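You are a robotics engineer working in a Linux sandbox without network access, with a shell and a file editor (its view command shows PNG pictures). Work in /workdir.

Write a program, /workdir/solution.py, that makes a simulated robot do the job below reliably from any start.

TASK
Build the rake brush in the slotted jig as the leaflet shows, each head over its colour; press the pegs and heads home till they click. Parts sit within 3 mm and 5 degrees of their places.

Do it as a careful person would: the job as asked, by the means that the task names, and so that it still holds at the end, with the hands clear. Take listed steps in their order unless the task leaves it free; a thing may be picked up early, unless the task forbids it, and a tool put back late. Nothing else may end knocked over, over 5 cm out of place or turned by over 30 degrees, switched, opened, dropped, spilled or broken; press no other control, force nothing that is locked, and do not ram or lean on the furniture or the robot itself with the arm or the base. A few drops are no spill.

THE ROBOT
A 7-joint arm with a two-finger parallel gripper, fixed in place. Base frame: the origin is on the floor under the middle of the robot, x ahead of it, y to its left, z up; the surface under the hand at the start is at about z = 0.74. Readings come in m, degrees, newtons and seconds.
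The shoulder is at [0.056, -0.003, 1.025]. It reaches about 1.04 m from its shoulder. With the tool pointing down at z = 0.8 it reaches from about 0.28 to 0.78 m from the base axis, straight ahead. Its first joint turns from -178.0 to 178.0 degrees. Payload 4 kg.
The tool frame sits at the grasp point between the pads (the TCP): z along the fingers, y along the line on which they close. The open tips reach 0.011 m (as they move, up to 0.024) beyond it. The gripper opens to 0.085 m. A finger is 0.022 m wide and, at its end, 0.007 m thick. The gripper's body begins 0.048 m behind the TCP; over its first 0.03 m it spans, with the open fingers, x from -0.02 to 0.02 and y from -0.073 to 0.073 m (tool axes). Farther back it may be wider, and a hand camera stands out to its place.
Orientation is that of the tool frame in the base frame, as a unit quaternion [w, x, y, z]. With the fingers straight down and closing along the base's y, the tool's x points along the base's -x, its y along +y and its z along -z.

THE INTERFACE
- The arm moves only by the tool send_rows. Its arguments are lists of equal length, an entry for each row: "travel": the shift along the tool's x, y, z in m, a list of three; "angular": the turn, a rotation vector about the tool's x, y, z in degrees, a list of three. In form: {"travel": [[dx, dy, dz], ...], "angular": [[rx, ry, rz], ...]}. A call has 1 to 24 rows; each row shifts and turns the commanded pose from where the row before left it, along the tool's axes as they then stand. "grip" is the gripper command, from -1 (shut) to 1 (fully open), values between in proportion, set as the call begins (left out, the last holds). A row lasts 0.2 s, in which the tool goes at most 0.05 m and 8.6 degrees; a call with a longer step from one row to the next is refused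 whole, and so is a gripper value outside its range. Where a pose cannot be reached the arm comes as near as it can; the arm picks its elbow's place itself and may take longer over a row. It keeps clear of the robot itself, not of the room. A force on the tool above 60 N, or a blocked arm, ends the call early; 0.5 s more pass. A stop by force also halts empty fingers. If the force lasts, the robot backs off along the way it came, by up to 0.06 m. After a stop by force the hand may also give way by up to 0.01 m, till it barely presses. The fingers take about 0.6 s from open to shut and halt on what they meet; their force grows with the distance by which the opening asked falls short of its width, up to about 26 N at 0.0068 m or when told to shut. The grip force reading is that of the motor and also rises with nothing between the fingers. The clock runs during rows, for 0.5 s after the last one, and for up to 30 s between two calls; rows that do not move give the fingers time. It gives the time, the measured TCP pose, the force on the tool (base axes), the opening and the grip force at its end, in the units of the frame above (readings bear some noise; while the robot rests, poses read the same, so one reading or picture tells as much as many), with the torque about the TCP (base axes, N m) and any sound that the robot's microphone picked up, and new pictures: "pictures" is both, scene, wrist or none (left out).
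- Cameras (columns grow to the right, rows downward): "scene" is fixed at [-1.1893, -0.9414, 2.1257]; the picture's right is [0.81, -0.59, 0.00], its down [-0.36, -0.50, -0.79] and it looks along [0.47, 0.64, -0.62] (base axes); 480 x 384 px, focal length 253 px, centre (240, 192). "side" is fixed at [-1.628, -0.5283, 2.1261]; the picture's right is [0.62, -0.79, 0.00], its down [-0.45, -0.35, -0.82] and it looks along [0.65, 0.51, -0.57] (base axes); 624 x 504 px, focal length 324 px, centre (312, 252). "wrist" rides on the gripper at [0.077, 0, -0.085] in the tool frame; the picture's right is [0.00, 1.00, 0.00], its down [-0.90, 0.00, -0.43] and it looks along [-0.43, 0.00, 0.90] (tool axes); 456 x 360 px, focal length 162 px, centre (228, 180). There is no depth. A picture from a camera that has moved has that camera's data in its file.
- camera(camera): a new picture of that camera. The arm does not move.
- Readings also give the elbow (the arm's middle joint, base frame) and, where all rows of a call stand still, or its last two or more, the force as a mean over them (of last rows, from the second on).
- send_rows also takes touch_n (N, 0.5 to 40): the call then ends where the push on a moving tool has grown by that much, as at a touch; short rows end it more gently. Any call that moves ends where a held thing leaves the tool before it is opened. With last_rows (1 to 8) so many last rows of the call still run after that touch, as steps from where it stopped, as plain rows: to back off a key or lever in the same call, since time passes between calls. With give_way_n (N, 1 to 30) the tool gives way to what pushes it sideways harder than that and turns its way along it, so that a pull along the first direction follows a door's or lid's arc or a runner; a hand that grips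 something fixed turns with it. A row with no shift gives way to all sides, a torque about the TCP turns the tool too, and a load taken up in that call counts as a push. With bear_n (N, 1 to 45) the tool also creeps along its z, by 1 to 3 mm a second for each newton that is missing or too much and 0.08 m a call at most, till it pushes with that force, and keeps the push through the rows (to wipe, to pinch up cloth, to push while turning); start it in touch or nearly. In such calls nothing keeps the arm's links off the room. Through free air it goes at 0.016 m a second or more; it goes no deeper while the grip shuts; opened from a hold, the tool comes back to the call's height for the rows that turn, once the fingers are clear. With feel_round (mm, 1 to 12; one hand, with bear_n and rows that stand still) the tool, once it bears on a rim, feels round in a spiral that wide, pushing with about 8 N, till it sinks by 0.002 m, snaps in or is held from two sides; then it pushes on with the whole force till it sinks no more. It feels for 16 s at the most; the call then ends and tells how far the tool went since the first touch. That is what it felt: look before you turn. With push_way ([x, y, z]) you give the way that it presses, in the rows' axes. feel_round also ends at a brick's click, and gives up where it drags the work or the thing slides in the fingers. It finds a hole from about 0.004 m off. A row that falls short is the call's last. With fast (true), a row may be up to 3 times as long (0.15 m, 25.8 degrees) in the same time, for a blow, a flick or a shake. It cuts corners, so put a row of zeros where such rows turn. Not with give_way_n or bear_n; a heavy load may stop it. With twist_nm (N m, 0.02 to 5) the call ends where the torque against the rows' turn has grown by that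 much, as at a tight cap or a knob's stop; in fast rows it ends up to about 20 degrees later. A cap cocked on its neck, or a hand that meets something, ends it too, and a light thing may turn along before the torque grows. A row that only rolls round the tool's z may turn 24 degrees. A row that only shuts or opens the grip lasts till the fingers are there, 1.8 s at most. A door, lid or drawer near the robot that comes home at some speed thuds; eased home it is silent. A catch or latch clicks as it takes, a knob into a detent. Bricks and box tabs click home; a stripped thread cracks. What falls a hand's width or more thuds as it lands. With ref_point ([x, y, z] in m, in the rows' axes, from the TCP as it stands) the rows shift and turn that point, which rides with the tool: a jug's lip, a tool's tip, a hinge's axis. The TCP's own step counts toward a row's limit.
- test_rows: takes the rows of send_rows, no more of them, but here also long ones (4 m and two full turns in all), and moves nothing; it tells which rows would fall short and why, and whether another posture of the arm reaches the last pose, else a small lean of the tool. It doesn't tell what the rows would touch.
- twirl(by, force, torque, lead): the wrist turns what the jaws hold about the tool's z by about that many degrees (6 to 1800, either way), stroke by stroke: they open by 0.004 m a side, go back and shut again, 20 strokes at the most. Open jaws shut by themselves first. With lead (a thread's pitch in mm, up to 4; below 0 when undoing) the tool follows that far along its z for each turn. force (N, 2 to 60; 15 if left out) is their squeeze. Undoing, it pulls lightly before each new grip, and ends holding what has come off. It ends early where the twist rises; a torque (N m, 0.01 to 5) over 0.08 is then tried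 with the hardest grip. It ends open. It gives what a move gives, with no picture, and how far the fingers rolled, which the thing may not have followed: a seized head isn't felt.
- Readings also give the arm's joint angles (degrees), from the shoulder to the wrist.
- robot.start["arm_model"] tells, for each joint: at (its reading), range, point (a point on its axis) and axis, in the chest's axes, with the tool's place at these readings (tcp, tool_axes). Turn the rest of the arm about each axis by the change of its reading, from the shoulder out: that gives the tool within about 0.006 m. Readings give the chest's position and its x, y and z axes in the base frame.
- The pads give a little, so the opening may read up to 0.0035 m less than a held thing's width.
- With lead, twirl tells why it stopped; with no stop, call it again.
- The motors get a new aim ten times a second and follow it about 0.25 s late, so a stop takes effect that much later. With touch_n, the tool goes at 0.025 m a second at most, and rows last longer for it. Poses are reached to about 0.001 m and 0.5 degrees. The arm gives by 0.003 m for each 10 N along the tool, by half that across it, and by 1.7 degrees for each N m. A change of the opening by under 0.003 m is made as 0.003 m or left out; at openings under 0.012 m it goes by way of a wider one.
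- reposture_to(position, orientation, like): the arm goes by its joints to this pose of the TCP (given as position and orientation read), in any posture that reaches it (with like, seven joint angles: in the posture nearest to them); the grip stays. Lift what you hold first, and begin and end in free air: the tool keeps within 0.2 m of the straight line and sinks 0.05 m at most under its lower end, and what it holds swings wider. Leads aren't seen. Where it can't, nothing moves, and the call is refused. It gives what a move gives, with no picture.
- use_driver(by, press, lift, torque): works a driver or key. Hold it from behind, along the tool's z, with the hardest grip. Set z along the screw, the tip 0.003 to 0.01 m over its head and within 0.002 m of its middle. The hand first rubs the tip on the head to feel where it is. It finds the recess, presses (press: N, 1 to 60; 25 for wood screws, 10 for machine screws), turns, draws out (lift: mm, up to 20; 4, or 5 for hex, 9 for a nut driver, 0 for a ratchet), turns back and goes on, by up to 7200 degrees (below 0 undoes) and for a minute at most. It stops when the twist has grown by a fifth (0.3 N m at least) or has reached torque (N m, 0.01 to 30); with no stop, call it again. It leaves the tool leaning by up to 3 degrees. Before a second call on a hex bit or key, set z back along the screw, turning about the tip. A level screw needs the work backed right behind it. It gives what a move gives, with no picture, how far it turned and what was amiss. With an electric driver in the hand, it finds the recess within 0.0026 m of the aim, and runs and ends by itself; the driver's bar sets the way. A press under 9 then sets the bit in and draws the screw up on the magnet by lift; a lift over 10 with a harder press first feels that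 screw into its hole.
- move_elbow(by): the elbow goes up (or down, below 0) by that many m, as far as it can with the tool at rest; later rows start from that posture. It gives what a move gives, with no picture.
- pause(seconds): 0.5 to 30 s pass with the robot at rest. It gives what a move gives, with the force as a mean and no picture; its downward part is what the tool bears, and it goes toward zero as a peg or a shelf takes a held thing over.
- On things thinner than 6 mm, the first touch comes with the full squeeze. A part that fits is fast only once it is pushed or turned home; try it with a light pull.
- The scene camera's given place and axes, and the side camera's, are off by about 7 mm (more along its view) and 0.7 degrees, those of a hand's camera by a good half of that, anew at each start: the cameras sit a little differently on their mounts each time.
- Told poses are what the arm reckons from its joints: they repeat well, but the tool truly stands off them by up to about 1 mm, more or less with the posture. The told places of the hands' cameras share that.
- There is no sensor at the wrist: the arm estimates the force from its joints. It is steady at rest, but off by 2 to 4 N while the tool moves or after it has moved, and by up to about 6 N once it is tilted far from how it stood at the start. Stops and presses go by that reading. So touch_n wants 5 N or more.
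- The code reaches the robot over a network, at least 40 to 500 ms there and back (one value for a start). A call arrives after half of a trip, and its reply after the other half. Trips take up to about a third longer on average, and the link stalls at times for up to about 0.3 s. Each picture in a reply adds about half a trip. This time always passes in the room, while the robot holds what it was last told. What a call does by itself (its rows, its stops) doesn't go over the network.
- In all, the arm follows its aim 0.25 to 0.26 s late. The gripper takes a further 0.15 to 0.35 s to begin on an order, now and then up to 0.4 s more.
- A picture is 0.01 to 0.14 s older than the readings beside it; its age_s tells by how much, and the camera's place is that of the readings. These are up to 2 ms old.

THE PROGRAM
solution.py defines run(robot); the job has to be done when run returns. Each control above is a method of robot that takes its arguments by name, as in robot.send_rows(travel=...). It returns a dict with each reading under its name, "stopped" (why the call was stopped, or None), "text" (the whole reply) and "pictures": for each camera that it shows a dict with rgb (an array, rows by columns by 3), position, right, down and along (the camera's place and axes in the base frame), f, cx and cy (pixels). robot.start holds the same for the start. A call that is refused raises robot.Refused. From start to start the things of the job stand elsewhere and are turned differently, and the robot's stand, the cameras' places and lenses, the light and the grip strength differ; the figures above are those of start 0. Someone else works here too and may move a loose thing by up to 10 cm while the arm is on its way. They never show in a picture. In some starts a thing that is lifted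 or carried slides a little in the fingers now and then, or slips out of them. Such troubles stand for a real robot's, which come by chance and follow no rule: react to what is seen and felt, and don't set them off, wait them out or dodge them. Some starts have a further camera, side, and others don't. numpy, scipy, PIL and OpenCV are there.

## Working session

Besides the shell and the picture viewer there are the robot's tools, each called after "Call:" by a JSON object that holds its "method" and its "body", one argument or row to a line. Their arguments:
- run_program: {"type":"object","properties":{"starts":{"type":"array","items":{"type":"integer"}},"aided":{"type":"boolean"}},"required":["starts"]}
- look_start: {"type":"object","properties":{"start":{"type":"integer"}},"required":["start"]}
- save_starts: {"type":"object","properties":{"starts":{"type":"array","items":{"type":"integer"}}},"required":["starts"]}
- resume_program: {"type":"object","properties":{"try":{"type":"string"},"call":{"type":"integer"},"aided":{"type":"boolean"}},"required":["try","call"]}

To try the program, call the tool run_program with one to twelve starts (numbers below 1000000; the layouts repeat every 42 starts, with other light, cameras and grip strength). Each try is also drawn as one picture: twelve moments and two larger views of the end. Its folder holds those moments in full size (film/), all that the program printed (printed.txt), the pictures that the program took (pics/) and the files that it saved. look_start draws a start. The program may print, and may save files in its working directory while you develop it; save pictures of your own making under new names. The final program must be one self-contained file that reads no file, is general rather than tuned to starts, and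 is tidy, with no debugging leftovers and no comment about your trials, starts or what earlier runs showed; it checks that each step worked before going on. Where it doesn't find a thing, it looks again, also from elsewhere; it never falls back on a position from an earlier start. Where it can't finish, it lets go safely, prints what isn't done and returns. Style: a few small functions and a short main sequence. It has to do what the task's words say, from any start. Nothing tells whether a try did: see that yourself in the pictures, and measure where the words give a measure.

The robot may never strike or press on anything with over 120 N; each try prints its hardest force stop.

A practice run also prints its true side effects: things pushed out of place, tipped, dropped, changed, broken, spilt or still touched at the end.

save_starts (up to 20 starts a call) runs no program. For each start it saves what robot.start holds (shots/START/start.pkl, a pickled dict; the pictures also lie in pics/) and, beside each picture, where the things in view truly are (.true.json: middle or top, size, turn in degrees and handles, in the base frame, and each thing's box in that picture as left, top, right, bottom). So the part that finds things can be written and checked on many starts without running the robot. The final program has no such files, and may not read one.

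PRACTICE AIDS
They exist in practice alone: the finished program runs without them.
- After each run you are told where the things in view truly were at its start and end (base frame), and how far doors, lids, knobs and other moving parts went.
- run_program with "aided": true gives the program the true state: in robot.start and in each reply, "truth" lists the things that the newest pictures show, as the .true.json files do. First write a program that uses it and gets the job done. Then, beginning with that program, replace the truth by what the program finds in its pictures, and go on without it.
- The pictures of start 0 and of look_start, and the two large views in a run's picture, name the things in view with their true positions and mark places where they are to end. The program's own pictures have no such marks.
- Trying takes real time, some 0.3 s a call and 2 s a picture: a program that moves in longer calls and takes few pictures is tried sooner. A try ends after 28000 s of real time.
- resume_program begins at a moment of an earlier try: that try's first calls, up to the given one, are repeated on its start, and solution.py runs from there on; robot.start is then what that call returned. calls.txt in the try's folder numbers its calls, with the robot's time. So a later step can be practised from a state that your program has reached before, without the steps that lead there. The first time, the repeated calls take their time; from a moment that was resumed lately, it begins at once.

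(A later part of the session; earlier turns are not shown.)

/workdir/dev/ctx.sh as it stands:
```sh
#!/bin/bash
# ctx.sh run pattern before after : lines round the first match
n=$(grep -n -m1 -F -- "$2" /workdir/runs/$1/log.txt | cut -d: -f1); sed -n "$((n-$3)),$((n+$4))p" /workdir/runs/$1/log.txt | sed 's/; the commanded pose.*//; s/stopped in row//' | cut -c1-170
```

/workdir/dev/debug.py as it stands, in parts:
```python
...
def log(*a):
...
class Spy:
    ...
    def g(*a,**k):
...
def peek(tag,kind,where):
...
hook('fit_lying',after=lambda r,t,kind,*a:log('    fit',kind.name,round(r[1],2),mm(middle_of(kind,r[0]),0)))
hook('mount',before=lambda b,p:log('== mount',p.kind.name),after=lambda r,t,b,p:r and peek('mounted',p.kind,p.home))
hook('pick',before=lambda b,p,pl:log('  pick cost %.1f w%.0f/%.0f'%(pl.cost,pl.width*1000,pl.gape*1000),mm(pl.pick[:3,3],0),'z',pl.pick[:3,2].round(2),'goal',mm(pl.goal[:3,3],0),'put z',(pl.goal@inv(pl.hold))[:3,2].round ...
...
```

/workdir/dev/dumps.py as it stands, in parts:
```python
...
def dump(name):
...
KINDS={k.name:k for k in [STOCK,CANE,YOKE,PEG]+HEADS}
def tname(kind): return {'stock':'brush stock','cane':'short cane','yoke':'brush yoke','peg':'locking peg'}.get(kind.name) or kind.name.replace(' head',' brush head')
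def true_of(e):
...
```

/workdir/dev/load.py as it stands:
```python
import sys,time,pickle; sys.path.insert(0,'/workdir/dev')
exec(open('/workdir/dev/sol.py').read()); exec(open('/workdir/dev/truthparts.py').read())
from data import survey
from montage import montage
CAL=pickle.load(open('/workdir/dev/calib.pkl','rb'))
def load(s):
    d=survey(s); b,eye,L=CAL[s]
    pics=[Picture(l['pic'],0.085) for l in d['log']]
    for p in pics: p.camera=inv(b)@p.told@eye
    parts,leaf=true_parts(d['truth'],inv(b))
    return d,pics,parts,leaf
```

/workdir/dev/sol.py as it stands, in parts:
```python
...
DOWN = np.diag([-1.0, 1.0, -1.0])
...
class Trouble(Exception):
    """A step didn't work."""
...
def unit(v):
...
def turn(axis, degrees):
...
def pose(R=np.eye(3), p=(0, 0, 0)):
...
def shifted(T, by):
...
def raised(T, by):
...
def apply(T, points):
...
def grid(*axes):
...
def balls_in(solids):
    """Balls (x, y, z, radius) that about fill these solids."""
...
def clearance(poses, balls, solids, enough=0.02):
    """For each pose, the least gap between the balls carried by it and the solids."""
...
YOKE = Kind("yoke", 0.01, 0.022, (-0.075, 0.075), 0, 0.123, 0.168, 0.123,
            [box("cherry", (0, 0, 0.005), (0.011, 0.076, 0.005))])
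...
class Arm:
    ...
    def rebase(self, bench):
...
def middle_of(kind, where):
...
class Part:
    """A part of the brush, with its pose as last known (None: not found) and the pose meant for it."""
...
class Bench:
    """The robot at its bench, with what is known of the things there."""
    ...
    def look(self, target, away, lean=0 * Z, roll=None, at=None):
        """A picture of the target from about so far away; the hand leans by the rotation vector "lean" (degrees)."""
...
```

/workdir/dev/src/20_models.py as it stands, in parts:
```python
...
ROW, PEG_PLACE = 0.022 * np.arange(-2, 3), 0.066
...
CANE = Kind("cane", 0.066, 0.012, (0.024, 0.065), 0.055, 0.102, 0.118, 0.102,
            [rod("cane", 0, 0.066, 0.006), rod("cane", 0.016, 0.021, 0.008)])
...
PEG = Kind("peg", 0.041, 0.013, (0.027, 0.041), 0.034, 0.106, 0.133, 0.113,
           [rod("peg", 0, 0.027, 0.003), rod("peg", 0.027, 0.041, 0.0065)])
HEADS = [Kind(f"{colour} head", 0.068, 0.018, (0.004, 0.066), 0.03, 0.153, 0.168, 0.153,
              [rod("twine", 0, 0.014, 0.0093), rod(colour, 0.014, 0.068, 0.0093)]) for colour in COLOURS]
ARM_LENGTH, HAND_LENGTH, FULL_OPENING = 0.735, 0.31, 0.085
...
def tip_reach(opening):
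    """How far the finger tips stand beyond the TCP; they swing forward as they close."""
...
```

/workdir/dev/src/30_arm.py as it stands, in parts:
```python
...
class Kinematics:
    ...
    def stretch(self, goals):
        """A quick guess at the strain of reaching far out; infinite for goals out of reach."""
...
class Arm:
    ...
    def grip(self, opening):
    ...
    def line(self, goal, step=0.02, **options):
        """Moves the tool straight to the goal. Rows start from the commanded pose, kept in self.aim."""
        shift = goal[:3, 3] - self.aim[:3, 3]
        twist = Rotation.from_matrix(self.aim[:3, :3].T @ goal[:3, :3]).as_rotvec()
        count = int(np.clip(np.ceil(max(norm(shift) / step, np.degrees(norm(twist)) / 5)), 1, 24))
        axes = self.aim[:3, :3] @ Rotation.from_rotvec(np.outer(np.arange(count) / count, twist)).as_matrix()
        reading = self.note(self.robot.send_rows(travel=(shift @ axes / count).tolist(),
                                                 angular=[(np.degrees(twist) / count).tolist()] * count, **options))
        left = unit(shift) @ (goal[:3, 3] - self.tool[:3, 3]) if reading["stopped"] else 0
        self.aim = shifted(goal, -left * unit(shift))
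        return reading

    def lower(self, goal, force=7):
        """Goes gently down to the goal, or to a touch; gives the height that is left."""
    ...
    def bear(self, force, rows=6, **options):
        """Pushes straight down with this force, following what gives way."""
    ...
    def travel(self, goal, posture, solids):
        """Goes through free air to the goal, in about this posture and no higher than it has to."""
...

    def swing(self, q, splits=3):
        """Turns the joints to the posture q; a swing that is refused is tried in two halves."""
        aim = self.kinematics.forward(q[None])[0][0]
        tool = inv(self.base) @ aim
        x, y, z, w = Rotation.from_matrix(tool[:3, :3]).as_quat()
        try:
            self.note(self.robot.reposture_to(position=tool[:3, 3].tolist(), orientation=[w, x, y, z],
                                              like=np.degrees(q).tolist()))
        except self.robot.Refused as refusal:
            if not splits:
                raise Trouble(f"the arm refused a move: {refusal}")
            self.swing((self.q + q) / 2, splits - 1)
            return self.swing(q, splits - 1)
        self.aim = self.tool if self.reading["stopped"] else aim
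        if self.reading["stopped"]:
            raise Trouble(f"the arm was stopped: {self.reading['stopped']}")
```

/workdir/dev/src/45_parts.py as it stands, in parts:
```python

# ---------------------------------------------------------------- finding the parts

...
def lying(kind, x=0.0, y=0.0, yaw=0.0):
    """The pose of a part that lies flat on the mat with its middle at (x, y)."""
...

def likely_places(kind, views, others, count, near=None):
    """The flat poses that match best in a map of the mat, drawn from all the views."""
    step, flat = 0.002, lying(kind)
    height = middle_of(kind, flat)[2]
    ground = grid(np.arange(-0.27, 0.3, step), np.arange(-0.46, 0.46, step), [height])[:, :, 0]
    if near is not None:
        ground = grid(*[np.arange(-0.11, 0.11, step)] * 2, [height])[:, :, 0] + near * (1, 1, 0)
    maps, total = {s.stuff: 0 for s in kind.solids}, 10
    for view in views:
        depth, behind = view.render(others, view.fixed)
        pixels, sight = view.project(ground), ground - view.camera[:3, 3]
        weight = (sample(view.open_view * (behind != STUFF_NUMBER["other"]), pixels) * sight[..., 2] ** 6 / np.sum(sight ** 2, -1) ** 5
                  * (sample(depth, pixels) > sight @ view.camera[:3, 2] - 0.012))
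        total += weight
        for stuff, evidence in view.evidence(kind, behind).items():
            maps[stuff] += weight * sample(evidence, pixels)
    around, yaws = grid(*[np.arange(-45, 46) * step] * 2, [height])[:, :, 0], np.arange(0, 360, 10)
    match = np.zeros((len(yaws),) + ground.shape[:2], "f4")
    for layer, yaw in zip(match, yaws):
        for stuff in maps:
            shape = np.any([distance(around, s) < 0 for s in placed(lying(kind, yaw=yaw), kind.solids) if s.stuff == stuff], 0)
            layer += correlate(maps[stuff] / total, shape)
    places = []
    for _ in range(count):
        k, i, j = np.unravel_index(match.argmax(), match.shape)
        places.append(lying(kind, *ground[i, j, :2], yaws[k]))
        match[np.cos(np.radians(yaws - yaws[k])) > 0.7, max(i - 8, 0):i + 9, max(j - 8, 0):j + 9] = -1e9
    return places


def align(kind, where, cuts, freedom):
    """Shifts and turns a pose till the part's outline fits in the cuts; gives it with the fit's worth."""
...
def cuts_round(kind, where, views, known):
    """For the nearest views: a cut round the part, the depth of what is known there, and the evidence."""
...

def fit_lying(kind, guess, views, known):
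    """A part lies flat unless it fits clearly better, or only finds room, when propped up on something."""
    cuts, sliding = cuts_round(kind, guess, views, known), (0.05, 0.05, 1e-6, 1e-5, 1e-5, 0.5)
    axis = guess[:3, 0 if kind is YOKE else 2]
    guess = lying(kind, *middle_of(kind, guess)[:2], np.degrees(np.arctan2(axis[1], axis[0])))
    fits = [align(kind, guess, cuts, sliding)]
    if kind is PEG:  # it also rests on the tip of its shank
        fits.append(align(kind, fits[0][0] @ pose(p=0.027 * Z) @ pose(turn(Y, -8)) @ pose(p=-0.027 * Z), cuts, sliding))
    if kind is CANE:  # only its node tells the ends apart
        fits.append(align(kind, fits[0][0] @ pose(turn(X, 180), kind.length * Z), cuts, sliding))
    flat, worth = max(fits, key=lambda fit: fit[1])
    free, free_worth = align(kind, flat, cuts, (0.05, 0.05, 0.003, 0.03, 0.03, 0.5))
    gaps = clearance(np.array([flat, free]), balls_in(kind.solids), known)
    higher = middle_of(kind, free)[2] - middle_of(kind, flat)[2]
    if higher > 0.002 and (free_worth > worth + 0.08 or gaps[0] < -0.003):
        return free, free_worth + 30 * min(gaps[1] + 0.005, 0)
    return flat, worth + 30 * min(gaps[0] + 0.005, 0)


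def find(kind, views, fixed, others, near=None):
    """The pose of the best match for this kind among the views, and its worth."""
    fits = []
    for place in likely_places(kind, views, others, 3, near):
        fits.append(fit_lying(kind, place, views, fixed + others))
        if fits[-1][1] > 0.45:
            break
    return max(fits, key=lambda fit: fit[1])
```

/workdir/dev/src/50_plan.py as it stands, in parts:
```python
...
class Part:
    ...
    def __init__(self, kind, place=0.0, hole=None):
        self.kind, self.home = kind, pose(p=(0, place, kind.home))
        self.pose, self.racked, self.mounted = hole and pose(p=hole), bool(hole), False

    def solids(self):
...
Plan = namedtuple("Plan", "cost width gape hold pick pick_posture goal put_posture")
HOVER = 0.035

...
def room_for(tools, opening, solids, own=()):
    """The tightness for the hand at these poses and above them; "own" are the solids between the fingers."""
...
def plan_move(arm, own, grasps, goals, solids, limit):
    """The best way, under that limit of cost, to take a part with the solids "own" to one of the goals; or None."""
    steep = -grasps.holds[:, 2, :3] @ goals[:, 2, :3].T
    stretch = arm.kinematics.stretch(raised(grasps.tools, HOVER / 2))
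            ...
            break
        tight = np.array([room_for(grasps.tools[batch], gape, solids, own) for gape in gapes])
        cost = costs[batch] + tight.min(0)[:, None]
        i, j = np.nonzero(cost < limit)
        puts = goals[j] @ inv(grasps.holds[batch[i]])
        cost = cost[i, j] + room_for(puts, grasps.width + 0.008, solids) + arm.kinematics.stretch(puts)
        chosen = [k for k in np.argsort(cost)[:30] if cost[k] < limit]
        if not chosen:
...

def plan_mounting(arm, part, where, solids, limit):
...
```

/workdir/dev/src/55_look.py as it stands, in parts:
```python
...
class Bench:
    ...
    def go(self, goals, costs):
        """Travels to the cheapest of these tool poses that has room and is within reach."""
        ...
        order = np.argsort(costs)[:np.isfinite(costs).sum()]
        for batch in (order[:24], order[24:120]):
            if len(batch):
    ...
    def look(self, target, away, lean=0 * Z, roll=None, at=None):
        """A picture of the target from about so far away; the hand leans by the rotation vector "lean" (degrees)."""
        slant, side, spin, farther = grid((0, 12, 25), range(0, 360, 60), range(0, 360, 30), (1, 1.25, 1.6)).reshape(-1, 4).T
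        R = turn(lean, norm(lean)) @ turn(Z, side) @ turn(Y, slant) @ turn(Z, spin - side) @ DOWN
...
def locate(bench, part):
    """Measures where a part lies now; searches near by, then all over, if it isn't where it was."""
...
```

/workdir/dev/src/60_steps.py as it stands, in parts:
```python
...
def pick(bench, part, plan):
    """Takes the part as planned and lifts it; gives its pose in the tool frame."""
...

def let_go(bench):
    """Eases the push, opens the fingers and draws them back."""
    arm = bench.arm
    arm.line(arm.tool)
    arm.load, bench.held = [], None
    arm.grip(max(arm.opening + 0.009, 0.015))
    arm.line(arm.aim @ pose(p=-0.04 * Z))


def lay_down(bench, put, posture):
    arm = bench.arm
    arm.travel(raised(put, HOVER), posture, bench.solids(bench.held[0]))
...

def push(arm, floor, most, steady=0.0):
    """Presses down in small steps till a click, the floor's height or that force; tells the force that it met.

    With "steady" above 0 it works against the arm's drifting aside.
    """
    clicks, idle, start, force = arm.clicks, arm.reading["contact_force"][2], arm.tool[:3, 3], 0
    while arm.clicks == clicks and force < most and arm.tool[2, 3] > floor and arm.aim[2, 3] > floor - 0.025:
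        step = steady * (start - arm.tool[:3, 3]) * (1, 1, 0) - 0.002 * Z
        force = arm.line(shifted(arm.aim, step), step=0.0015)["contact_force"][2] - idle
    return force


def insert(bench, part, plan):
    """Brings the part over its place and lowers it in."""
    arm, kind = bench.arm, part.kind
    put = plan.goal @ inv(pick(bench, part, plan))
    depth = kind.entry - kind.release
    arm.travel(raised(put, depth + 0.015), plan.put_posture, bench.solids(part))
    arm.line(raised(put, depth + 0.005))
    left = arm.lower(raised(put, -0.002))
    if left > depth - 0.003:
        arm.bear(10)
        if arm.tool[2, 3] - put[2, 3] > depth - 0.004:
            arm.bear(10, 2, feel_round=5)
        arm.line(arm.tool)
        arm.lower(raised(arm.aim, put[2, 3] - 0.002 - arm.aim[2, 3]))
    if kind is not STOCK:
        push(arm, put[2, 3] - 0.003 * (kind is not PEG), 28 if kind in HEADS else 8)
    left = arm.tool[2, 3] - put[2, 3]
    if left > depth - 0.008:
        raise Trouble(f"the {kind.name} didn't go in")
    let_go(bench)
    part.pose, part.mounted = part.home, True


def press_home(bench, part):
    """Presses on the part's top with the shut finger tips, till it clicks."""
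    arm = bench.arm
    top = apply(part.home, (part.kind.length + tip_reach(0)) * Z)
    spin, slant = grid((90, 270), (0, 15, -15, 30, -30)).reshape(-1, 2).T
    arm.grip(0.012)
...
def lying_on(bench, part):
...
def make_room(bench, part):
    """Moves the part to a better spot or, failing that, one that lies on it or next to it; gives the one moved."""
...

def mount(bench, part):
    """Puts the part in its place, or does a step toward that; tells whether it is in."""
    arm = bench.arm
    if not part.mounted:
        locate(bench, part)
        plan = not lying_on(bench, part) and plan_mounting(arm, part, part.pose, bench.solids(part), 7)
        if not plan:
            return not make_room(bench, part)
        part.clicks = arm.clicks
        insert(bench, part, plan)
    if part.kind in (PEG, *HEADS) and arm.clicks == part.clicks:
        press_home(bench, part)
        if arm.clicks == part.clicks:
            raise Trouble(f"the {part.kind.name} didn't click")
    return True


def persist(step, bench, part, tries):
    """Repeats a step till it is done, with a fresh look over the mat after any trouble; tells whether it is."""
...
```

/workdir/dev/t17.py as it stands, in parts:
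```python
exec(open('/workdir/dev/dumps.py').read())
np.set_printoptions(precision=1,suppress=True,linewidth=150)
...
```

View /workdir/view/a.png

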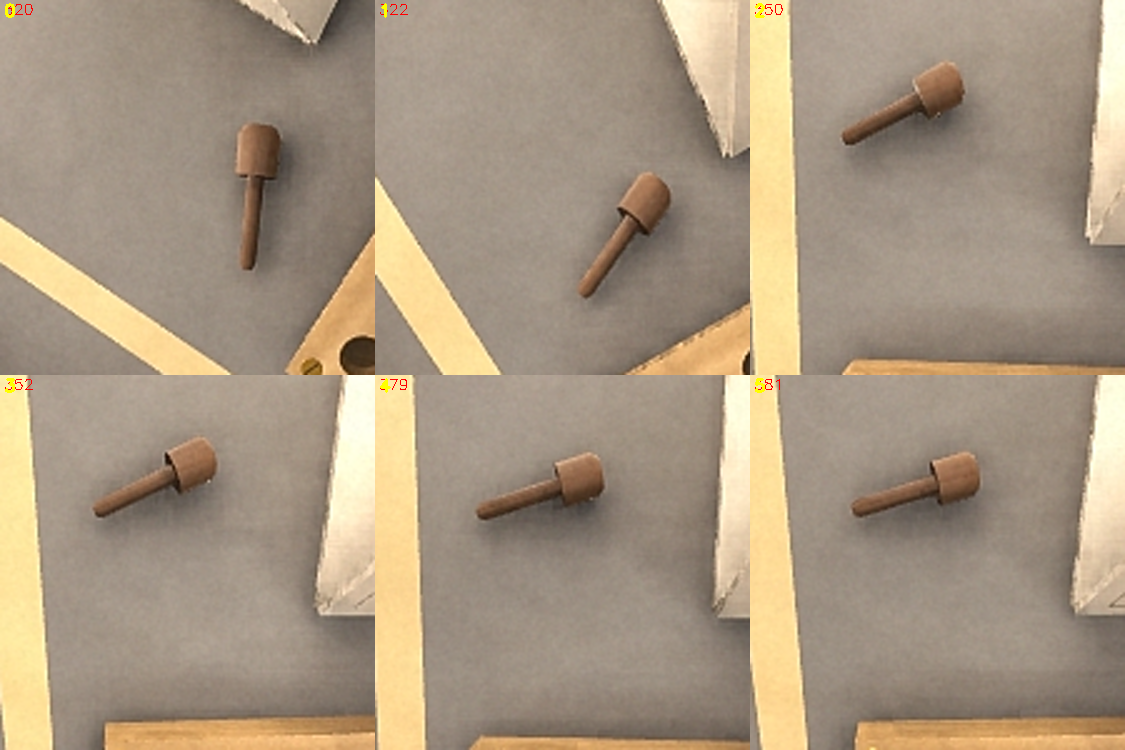

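```bash
cd /workdir/runs; ../dev/ctx.sh 020_start7 'before release peg true-est [-2.3' 0 14; echo; ../dev/ctx.sh 020_start3 'before release peg true-est [-0.6, -3.7' 0 14; echo;  ../dev/ctx.sh 020_start5 'before release peg true-est [-0.7, -4.1' 14 22; grep -h -m1 'pick cost.*goal \[0.0, -66' 020_start7/log.txt
```

```text
   before release peg true-est [-2.3, -4.5, 4.7] tilt 14/1
   #263 t414 send  [-9.4, -84.6, 169.8] w12.9 [0.0, 0.8, 3.0]  
   #264 t415 send {'grip': -0.48} [-9.5, -84.6, 169.6] w21.7 [-0.1, 0.1, 1.2]  
   #265 t416 send  [-24.5, -109.7, 197.7] w21.7 [2.0, 1.2, 0.8]  
  press peg
   #266 t418 send {'grip': -0.72} [-24.3, -109.5, 197.6] w11.8 [1.7, 1.0, 1.0]  
   #267 t420 repo  [0.5, -65.8, 221.7] w11.8 [-0.9, -0.2, 0.5]  
   #268 t421 send {'grip': -1.0} [0.2, -66.0, 221.6] w0.0 [-0.8, -0.4, 0.4]  
   #269 t424 send {'touch_n': 6} [-0.1, -65.9, 171.2] w0.0 [0.7, 0.7, 0.4]  
   #270 t425 send  [-0.2, -66.0, 168.6] w0.0 [-0.4, 0.7, 0.7]  
   #271 t426 send  [-0.8, -65.6, 208.7] w0.0 [-1.0, 1.9, 0.4]  
!! mount the peg didn't click
   #272 t427 send  [-0.8, -65.6, 238.6] w0.0 [-0.3, 1.3, 1.5]  
   #273 t428 send {'grip': 1.0} [-0.8, -65.6, 238.6] w85.1 [-0.3, 1.5, 1.7]  
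   #274 t432 repo  [-42.5, 47.1, 219.7] w85.1 [0.6, 1.2, 0.8]  

   before release peg true-est [-0.6, -3.7, 5.8] tilt 19/1
   #382 t779 send  [0.7, 57.5, 173.5] w12.8 [-1.2, -0.7, 0.0]  
   #383 t780 send {'grip': -0.49} [0.8, 57.7, 173.7] w21.6 [-1.3, -0.8, -0.1]  
   #384 t782 send  [-2.1, 28.9, 201.6] w21.6 [-1.8, -0.1, 0.2]  
  press peg
   #385 t783 send {'grip': -0.72} [-2.1, 29.1, 201.5] w11.6 [-1.7, -0.1, 0.3]  
   #386 t784 repo  [-1.3, 29.3, 231.5] w11.6 [-1.1, -1.9, -0.5]  
   #387 t787 repo  [-0.2, 65.7, 251.6] w11.6 [0.3, -0.2, -1.7]  
   #388 t788 repo  [-0.4, 65.9, 220.7] w11.6 [0.1, -1.7, 0.0]  
   #389 t790 send {'grip': -1.0} [-0.2, 66.0, 221.3] w0.0 [0.4, -1.4, -0.5]  
   #390 t793 send {'touch_n': 6} [0.2, 65.9, 171.2] w0.0 [0.1, -0.5, 0.2]  
   #391 t794 send  [-0.1, 66.1, 169.2] w0.0 [-0.4, 0.2, 0.4]  
   #392 t796 send  [-0.8, 65.8, 209.7] w0.0 [0.3, -0.1, -1.1]  {'heard': 'thud'}
!! mount the peg didn't click
   #393 t797 send  [-0.7, 66.0, 239.6] w0.0 [-0.5, 0.2, -1.7]  

   hover peg true-est [-0.1, 0.9, -0.1] tilt 1/0
   #377 t631 send {'touch_n': 7} [0.7, 45.3, 179.2] w12.8 [0.0, -0.5, 1.3]  2: TOUCH
   #378 t633 send {'bear_n': 10} [0.7, 45.9, 178.1] w12.8 [-0.0, 0.9, 9.7]  
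   #379 t645 send {'bear_n': 10, 'feel_round': 5} [-0.6, 56.7, 171.2] w12.8 [-0.9, -0.2, 1.3]  2: it sank and bears again, or is held from two sides
   #380 t646 send  [0.4, 56.6, 171.4] w12.8 [-1.4, 0.2, 0.8]  
   #381 t647 send {'touch_n': 7} [0.7, 57.4, 169.9] w12.8 [0.2, -0.8, -1.1]  1: TOUCH
   #382 t648 send  [0.2, 56.3, 169.0] w12.8 [0.5, -0.7, -0.6]  
   #383 t649 send  [0.5, 56.6, 166.3] w12.8 [0.5, 0.0, 1.4]  
   #384 t650 send  [0.7, 57.7, 165.4] w12.8 [0.3, 0.8, 3.0]  
   #385 t651 send  [0.9, 57.5, 165.0] w12.8 [-0.0, 1.3, 3.7]  
   #386 t652 send  [1.1, 57.6, 164.2] w12.8 [-0.2, 1.0, 6.7]  
   #387 t653 send  [1.0, 57.2, 162.5] w12.8 [-0.8, 2.0, 6.3]  
   #388 t654 send  [1.2, 57.3, 161.4] w12.8 [-1.0, 1.4, 9.3]  
   #389 t655 send  [1.2, 56.9, 161.1] w12.8 [-0.3, 0.5, 7.9]  
   before release peg true-est [-0.7, -4.1, 7.3] tilt 21/2
   #390 t656 send  [1.9, 56.6, 162.3] w12.8 [-0.2, -1.1, -1.2]  
   #391 t658 send {'grip': -0.49} [1.8, 56.6, 161.3] w21.6 [-0.2, 0.3, -1.2]  
   #392 t660 send  [-0.1, 27.9, 189.3] w22.1 [-0.3, -0.0, -0.1]  
  press peg
   #393 t661 send {'grip': -0.72} [-0.1, 28.0, 189.3] w11.5 [-0.2, -0.0, -0.0]  
   #394 t662 repo  [0.2, 28.1, 219.7] w12.0 [-0.6, -0.9, -0.3]  
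   #395 t664 repo  [0.2, 66.4, 251.4] w12.0 [0.1, 0.7, 0.5]  
   #396 t665 repo  [-0.2, 66.1, 220.8] w11.5 [0.9, 1.3, 0.6]  
   #397 t666 send {'grip': -1.0} [-0.3, 66.0, 221.1] w0.0 [0.6, 1.3, -0.1]  
   #398 t669 send {'touch_n': 6} [0.3, 66.3, 185.6] w0.0 [0.3, 0.2, 2.0]  3: TOUCH
   #399 t670 send  [0.2, 66.2, 184.0] w0.0 [0.7, 0.7, 1.8]  
   #400 t671 send  [-0.1, 66.1, 181.7] w0.0 [0.1, 0.4, 1.6]  
   #401 t672 send  [0.6, 66.6, 180.4] w0.0 [0.6, 1.1, 3.1]  
   #402 t673 send  [0.1, 66.6, 179.9] w0.0 [0.3, 2.0, 5.5]  
   #403 t674 send  [0.6, 66.2, 179.7] w0.0 [-0.5, 2.5, 7.5]  
   #404 t675 send  [1.3, 66.7, 178.8] w0.0 [-0.1, 2.2, 9.7]  
   #405 t676 send  [0.7, 66.7, 178.2] w0.0 [0.3, 2.1, 10.7]  
   #406 t677 send  [0.6, 66.8, 177.7] w0.0 [0.1, 2.5, 12.3]  
   #407 t678 send  [1.0, 67.0, 176.9] w0.0 [0.7, 2.6, 14.6]  
   #408 t678 send  [0.2, 66.5, 173.2] w0.0 [0.3, 2.8, 12.2]  
   #409 t680 send  [0.3, 66.7, 171.3] w0.0 [0.7, 3.8, 11.3]  
   #410 t680 send  [0.4, 66.6, 168.7] w0.0 [-0.2, 4.3, 10.9]  {'heard': 'snap'}
  pick cost 3.2 w13/30 [-116.0, -33.0, 27.0] z [-0.   -0.71 -0.71] goal [0.0, -66.0, 113.0] put z [ 0.35  0.61 -0.71]
```

```bash
cd /workdir/dev; cat > t19.py <<'E'
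exec(open('/workdir/dev/dumps.py').read())
np.set_printoptions(precision=1,suppress=True,linewidth=150)
for name in sys.argv[1:]:
    D=dump(name); log=open(glob.glob(f'/workdir/runs/*{name}/log.txt')[0]).read().split('\n')
    for e in D:
        if e.get('tag')=='hover' and e['kind']=='peg' and e['where'][2,3]>0.1:
            t=true_of(e); y=[apply(e['base'],t['centre'])*1000 for t in e['truth'] if t['name']=='brush yoke']
            l=[l for l in log if l.startswith('   #%d '%(e['n']+1))][0]; z=eval(l[l.index('} [')+2:l.index('] w')+1])[2]
            print(name,e['n'],'aimed',e['where'][:3,3]*1000,'err',t and t[0]*1000,t and t[1]['tilt'],'yoke',y and y[0],'tool z',e['tool'][:3,2],'sank %.1f'%(e['tool'][2,3]*1000-5-z))
E
python t19.py 020_start{0,2,3,4,5,7,8}
```

```text
020_start0 286 aimed [ -0.2 -65.9 137.7] err [-0.2  0.9  0.2] 1 yoke [  1.    0.1 129.4] tool z [ 0.  -0.6 -0.8] sank 12.1
020_start0 421 aimed [ -0.3  66.2 138. ] err [-0.1  0.4  0.9] 0 yoke [  0.3   0.8 129.4] tool z [ 0.4 -0.6 -0.7] sank 12.9
020_start2 282 aimed [ -0.1 -66.1 137.7] err [ 0.8  0.9 -0.9] 3 yoke [  0.8  -0.2 128.2] tool z [-0.  -0.7 -0.7] sank 11.3
020_start2 350 aimed [ -0.1  66.1 137.9] err [-0.9  0.8 -0.2] 1 yoke [ -0.2   0.8 128.2] tool z [ 0.4 -0.7 -0.5] sank 18.0
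020_start3 326 aimed [  0.  -65.5 137.8] err [-0.7 -0.1  0.9] 0 yoke [  0.5  -0.5 128.3] tool z [-0.  -0.7 -0.7] sank 18.0
020_start3 371 aimed [  0.2  66.  138.3] err [-0.7 -1.5 -1.5] 6 yoke [ -0.5   0.5 128.3] tool z [ 0.   0.7 -0.7] sank -0.2
020_start4 247 aimed [ -0.3 -65.6 138.1] err [-0.3 -0.6 -0.6] 1 yoke [  0.4  -0.2 128. ] tool z [ 0.4  0.7 -0.6] sank 17.5
020_start4 317 aimed [  0.4  66.8 138.1] err [ 0.1  0.1 -1.6] 2 yoke [  0.4   0.8 128. ] tool z [ 0.4 -0.6 -0.7] sank 17.2
020_start5 329 aimed [  0.2 -66.2 138.1] err [ 0.5 -0.4  0.1] 2 yoke [  0.6   0.4 127.7] tool z [ 0.4  0.7 -0.6] sank 18.6
020_start5 376 aimed [ -0.4  65.5 137.3] err [-0.1  0.9 -0.1] 1 yoke [ -0.4   1.4 127.7] tool z [-0.   0.7 -0.7] sank 0.5
020_start7 253 aimed [ -0.4 -66.2 138.2] err [ 0.3 -2.3 -0.8] 2 yoke [  1.9   0.4 129. ] tool z [ 0.4  0.6 -0.7] sank 3.9
020_start8 261 aimed [ -0.  -65.9 137.9] err [ 0.2 -0.3 -0.2] 1 yoke [  0.2  -1.1 128.2] tool z [-0.  -0.7 -0.7] sank 11.4
020_start8 312 aimed [ -0.5  66.2 137.9] err [-0.2 -0.4 -0.2] 1 yoke [  0.2   0.9 128.2] tool z [ 0.4 -0.6 -0.7] sank 17.4
```

```bash
cd /workdir/dev
../dev/ctx.sh 020_start9 '!! locate' 14 0;  ../dev/ctx.sh 020_start9 "'feel_round'" 8 4; cat > t20.py <<'E'
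exec(open('/workdir/dev/dumps.py').read())
np.set_printoptions(precision=2,suppress=True,linewidth=150)
def offline_bench(name,n):
    D=dump(name); start=pickle.load(open(glob.glob(f'/workdir/runs/*{name}/dump.pkl')[-1],'rb'))['start']
    e=[x for x in D if x['n']<=n][-1]
    class R: pass
    r=R(); r.start=start; b=Bench(r); b.arm.rebase(inv(e['base'])); b.fixed=e['fixed']
    for nme,w,m in e['parts']:
        b.parts.append(Part(KINDS[nme])); b.parts[-1].pose=w; b.parts[-1].mounted=m
    b.arm.travel=lambda g,q,s:print('go',g[:3,3]*1000,g[:3,2],np.degrees(q)); b.picture=lambda:None
    return b
if __name__=='__main__':
    b=offline_bench('020_start9',370); y=b.parts[6]; m=middle_of(YOKE,y.pose); print(m,y.pose[:3,1])
    for side in (1,-1):
        try: b.look(m,0.16,side*18*y.pose[:3,1],at=y)
        except Trouble as t: print(t)
E
python t20.py
```

```text
   #231 t386 send  [0.9, 49.7, 169.3] w12.0 [-4.1, 1.2, 18.4]  
   before release cane true-est [-0.1, -0.8, 0.1] tilt 0/0
   #232 t387 send  [0.6, 49.9, 169.7] w12.0 [-0.3, -2.3, 2.6]  
   #233 t388 send {'grip': -0.51} [0.4, 50.4, 168.8] w21.6 [0.1, -0.3, 3.6]  
   #234 t390 send  [0.9, 60.9, 207.7] w21.6 [-0.1, 0.5, 1.0]  
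   #235 t390 send  [0.9, 60.7, 207.3] w21.6 [-0.1, 0.3, 1.0]  
   mounted cane true-est [-1.0, -0.8, -0.2] tilt 0/0
   #236 t392 send  [1.4, 61.0, 237.3] w21.6 [-2.0, 0.8, 0.7]  
   #237 t393 send {'grip': 1.0} [1.4, 61.0, 237.1] w84.8 [-2.0, 0.2, 1.1]  
== mount yoke
   #238 t395 repo  [1.2, 59.9, 267.4] w84.8 [-0.6, -0.8, -0.0]  
   #239 t398 repo  [82.0, -227.8, 83.1] w84.8 [-1.3, 1.2, 2.8]  
   #240 t399 repo  [82.1, -227.5, 53.9] w84.8 [-0.0, -1.3, 3.4]  
   #241 t400 send  [81.8, -227.5, 53.5] w84.8 [-1.1, -1.4, 2.3]  
!! locate no pose within reach for a look
   #96 t202 repo  [-47.2, 61.0, 130.0] w26.0 [-1.6, -1.0, 2.7]  
   #97 t205 repo  [-17.8, -0.5, 148.0] w26.0 [-0.8, -2.0, 2.1]  
   #98 t206 repo  [-17.7, -0.4, 117.7] w26.0 [1.1, 1.2, 1.0]  
   #99 t207 send  [-17.7, 0.4, 107.9] w26.0 [0.1, 0.5, 1.6]  
   #100 t208 send  [-17.7, 0.5, 108.1] w26.0 [0.5, 0.5, 2.2]  
   hover stock true-est [0.2, 0.7, -0.4] tilt 0/0
   #101 t209 send {'touch_n': 7} [-17.9, -0.9, 100.9] w26.0 [-0.4, -0.5, 2.4]  2: TOUCH
   #102 t211 send {'bear_n': 10} [-17.4, 0.5, 102.4] w26.0 [-1.2, -1.4, 9.2]  
   #103 t215 send {'bear_n': 10, 'feel_round': 5} [-18.1, -1.6, 67.6] w26.0 [-2.1, 1.1, 4.9]  2: it sank and bears again, or is held from two sides
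   #104 t216 send  [-18.4, -1.8, 67.5] w26.0 [-2.0, 2.0, 3.4]  
   #105 t217 send {'touch_n': 7} [-18.5, -1.8, 80.3] w26.0 [0.3, 1.8, 0.6]  
   #106 t218 send  [-18.5, -1.8, 80.4] w26.0 [0.2, 1.8, 1.1]  
   before release stock true-est [0.0, 0.9, -1.0] tilt 1/1
[ 0.13 -0.31  0.01] [-0.79 -0.61 -0.  ]
go [  24.25 -270.3   153.47] [ 0.19 -0.24 -0.95] [-24.35  54.67   7.5   50.14   1.34  58.93  27.41]
no pose within reach for a look
```

```bash
cd /workdir/dev; python - <<'E'
def sub(p,a,b,cnt=1):
    s=open(p).read(); assert s.count(a)>=1,(p,a); open(p,'w').write(s.replace(a,b))
def between(p,a,b,new):
    s=open(p).read(); i=s.index(a); j=s.index(b,i) if b else len(s); open(p,'w').write(s[:i]+new+s[j:])
between('src/45_parts.py','def fit_lying','def find(kind','''def fit_lying(kind, guess, views, known):
    """The pose and the fit's worth; a part lies flat unless it is clearly seen propped up on something."""
    cuts, sliding = cuts_round(kind, guess, views, known), (0.05, 0.05, 1e-6, 1e-5, 1e-5, 0.5)
    ahead = guess[:3, 0 if kind is YOKE else 2]
    guesses = [lying(kind, *middle_of(kind, guess)[:2], np.degrees(np.arctan2(ahead[1], ahead[0])) + about)
               for about in ((0, 180) if kind is CANE else (0,))]
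    flat, worth = max((align(kind, guess, cuts, sliding) for guess in guesses), key=lambda fit: fit[1])
    rocking = 0.5 if kind is PEG or kind in HEADS else 0.05
    free, free_worth = align(kind, flat, cuts, (0.05, 0.05, 0.01, rocking, rocking, 0.5))
    gaps = clearance(np.array([flat, free]), balls_in(kind.solids), known)
    higher = middle_of(kind, free)[2] - middle_of(kind, flat)[2]
    if higher > 0.003 and (free_worth > worth + 0.03 or gaps[0] < -0.003):
        return free, free_worth + 30 * min(gaps[1] + 0.005, 0)
    if kind is PEG and free[2, 2] > 0.1:
        flat, worth = align(kind, flat @ PEG_ON_ITS_TIP, cuts, sliding)
    return flat, worth + 30 * min(gaps[0] + 0.005, 0)


''')
sub('src/45_parts.py','def likely_places','''def propped(kind, where):
    return middle_of(kind, where)[2] > middle_of(kind, lying(kind))[2] + 0.002


def likely_places''')
sub('src/20_models.py','''HEADS = [Kind''','''PEG_ON_ITS_TIP = pose(p=0.027 * Z) @ pose(turn(Y, -8)) @ pose(p=-0.027 * Z)
HEADS = [Kind''')
sub('src/50_plan.py','''        tight = np.array([room_for(grasps.tools[batch], gape, solids, own) for gape in gapes])
''','''        shut = room_for(grasps.tools[batch], grasps.width, solids)
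        tight = np.maximum([room_for(grasps.tools[batch], gape, solids, own) for gape in gapes], shut)
''')
sub('src/50_plan.py','''        cost = cost[i, j] + room_for(puts, grasps.width + 0.008, solids) + arm.kinematics.stretch(puts)
''','''        tight_put = np.maximum(room_for(puts, grasps.width, solids), room_for(puts, grasps.width + LOOSE, solids))
        cost = cost[i, j] + tight_put + arm.kinematics.stretch(puts)
''')
sub('src/50_plan.py','HOVER = 0.035','HOVER, LOOSE = 0.035, 0.009')
sub('src/50_plan.py',"self.pose, self.racked, self.mounted = hole and pose(p=hole), bool(hole), False","self.pose, self.racked = hole and pose(p=hole), bool(hole)\n        self.mounted = self.seated = False")
sub('src/55_look.py','grid((0, 12, 25), range(0, 360, 60), range(0, 360, 30), (1, 1.25, 1.6))','grid((0, 12, 25, 40), range(0, 360, 45), range(0, 360, 30), (1, 1.25, 1.6))')
sub('src/55_look.py','for batch in (order[:24], order[24:120]):','for batch in np.split(order, (24, 120, 400)):')
sub('src/30_arm.py','splits=3','splits=4')
sub('src/30_arm.py','''        self.aim = shifted(goal, -left * unit(shift))
        return reading''','''        self.aim = shifted(goal, -left * unit(shift))
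        if self.load and self.opening < 0.003:
            raise Trouble("a part slipped out of the fingers")
        return reading''')
between('src/60_steps.py','def let_go','def lay_down','''def let_go(bench):
    """Eases the push, opens the fingers and draws them back."""
    arm = bench.arm
    arm.line(arm.tool)
    arm.load, bench.held = [], None
    arm.grip(max(arm.opening + LOOSE, 0.015))
    arm.line(arm.aim @ pose(p=-0.04 * Z))
    arm.line(raised(arm.aim, 0.04))


''')
between('src/60_steps.py','def push','# ----------','''def push(arm, floor, most, steady=0.0):
    """Presses down in small steps till a click, the floor's height or that force; tells whether it met with it.

    With "steady" above 0 it works against the arm's drifting aside.
    """
    clicks, idle, start, force = arm.clicks, arm.reading["contact_force"][2], arm.tool[:3, 3], 0
    while arm.clicks == clicks and force < most and arm.tool[2, 3] > floor and arm.aim[2, 3] > floor - 0.025:
        step = steady * (start - arm.tool[:3, 3]) * (1, 1, 0) - 0.002 * Z
        force = arm.line(shifted(arm.aim, step), step=0.0015)["contact_force"][2] - idle
    return force >= most


def enter(arm, put, depth):
    """Lowers the held part to "put", which lies by that depth in its hole; feels for the hole if it has to."""
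    def sunk():
        return depth + put[2, 3] - arm.tool[2, 3]

    arm.lower(raised(put, -0.002))
    if sunk() > 0.005:
        return True
    arm.bear(10)
    if abs(sunk()) < 0.005:
        arm.bear(10, 2, feel_round=5)
    arm.line(arm.tool)
    if 0.005 < sunk() < depth:
        arm.lower(raised(arm.aim, sunk() - depth - 0.002))
    return sunk() > 0.005


def insert(bench, part, plan):
    """Brings the part over its place and lowers it in, as far as it goes while it is held."""
    arm, kind, clicks = bench.arm, part.kind, bench.arm.clicks
    put, depth = plan.goal @ inv(pick(bench, part, plan)), kind.entry - kind.release
    arm.travel(raised(put, depth + 0.02), plan.put_posture, bench.solids(part))
    arm.line(raised(put, depth + 0.015))
    if not enter(arm, put, depth):
        raise Trouble(f"the {kind.name} didn't go in")
    if kind in HEADS:
        push(arm, put[2, 3] - 0.004, 28)
        part.seated = arm.clicks > clicks
    elif kind in (CANE, YOKE):
        part.seated = push(arm, put[2, 3] - 0.005, 8) and arm.tool[2, 3] < put[2, 3] + 0.003
    let_go(bench)
    part.pose, part.mounted = part.home, True


def press_home(bench, part):
    """Presses on the part's top with the shut finger tips, till it clicks or stands firm at the right height."""
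    arm, kind, clicks = bench.arm, part.kind, bench.arm.clicks
    spin, slant = grid((90, 270), (0, 15, -15, 30, -30)).reshape(-1, 2).T
    arm.grip(0)
    left = []
    for y in (-PEG_PLACE, PEG_PLACE) if kind is YOKE else (0,):
        top = apply(part.home, (0, y, kind.length))
        tips = pose(turn(Y, slant) @ turn(Z, spin) @ DOWN, top + 0.05 * Z)
        bench.go(tips @ pose(p=-tip_reach(0) * Z), np.abs(slant) / 10)
        goal = pose(arm.aim[:3, :3], top) @ pose(p=-tip_reach(0) * Z)
        arm.lower(goal, 6)
        firm = push(arm, goal[2, 3] - 0.005, 30 if kind in (PEG, *HEADS) else 8, steady=0.6)
        left.append(arm.tool[2, 3] - goal[2, 3] - 0.007 * abs(arm.tool[2, 1]) if firm else -1)
        arm.line(raised(arm.tool, 0.05))
    part.seated = arm.clicks > clicks or np.abs(left).max() < 0.003
    if not part.seated and max(left) < 0:
        part.pose, part.mounted = None, False
        raise Trouble(f"the {kind.name} isn't in its place")
    if not part.seated:
        raise Trouble(f"the {kind.name} doesn't go home")


def get_clear(bench):
    """Puts back whatever the fingers hold, and lifts and opens them."""
    arm = bench.arm
    if arm.opening < 0.003:
        arm.load, bench.held = [], None
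    arm.line(raised(arm.tool, 0.06 if bench.held else 0.03))
    if bench.held:
        plan = bench.held[1]
        lay_down(bench, plan.pick, plan.pick_posture)
    arm.grip(FULL_OPENING)


''')
between('src/60_steps.py','def mount(','def persist','''def mount(bench, part):
    """Puts the part in its place, or does a step toward that; tells whether it is in."""
    if not part.mounted:
        locate(bench, part)
        awkward = lying_on(bench, part) or (propped(part.kind, part.pose) and not part.racked)
        plan = not awkward and plan_mounting(bench.arm, part, part.pose, bench.solids(part), 7)
        if not plan:
            return not make_room(bench, part)
        insert(bench, part, plan)
    if not part.seated:
        press_home(bench, part)
    return True


''')
s=open('debug.py').read()
s=s.replace("after=lambda r,t,b,p:r and peek('mounted',p.kind,p.home))","after=lambda r,t,b,p:r and (get_clear(b),b.look(middle_of(p.kind,p.home)*(1,1,0)+(p.kind.home+p.kind.length)*Z,0.15,-30*Y),peek('mounted',p.kind,p.home)))")
open('debug.py','w').write(s)
E
./build.sh debug.py; python t20.py
```

```text
1346 ../solution.py
[ 0.13 -0.31  0.01] [-0.79 -0.61 -0.  ]
go [  24.25 -270.3   153.47] [ 0.19 -0.24 -0.95] [-24.35  54.67   7.5   50.14   1.34  58.93  27.41]
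go [  17.09 -307.46  153.43] [ 0.29 -0.24 -0.93] [-29.08  52.64   6.45  55.95  -2.8   49.56  62.76]
```

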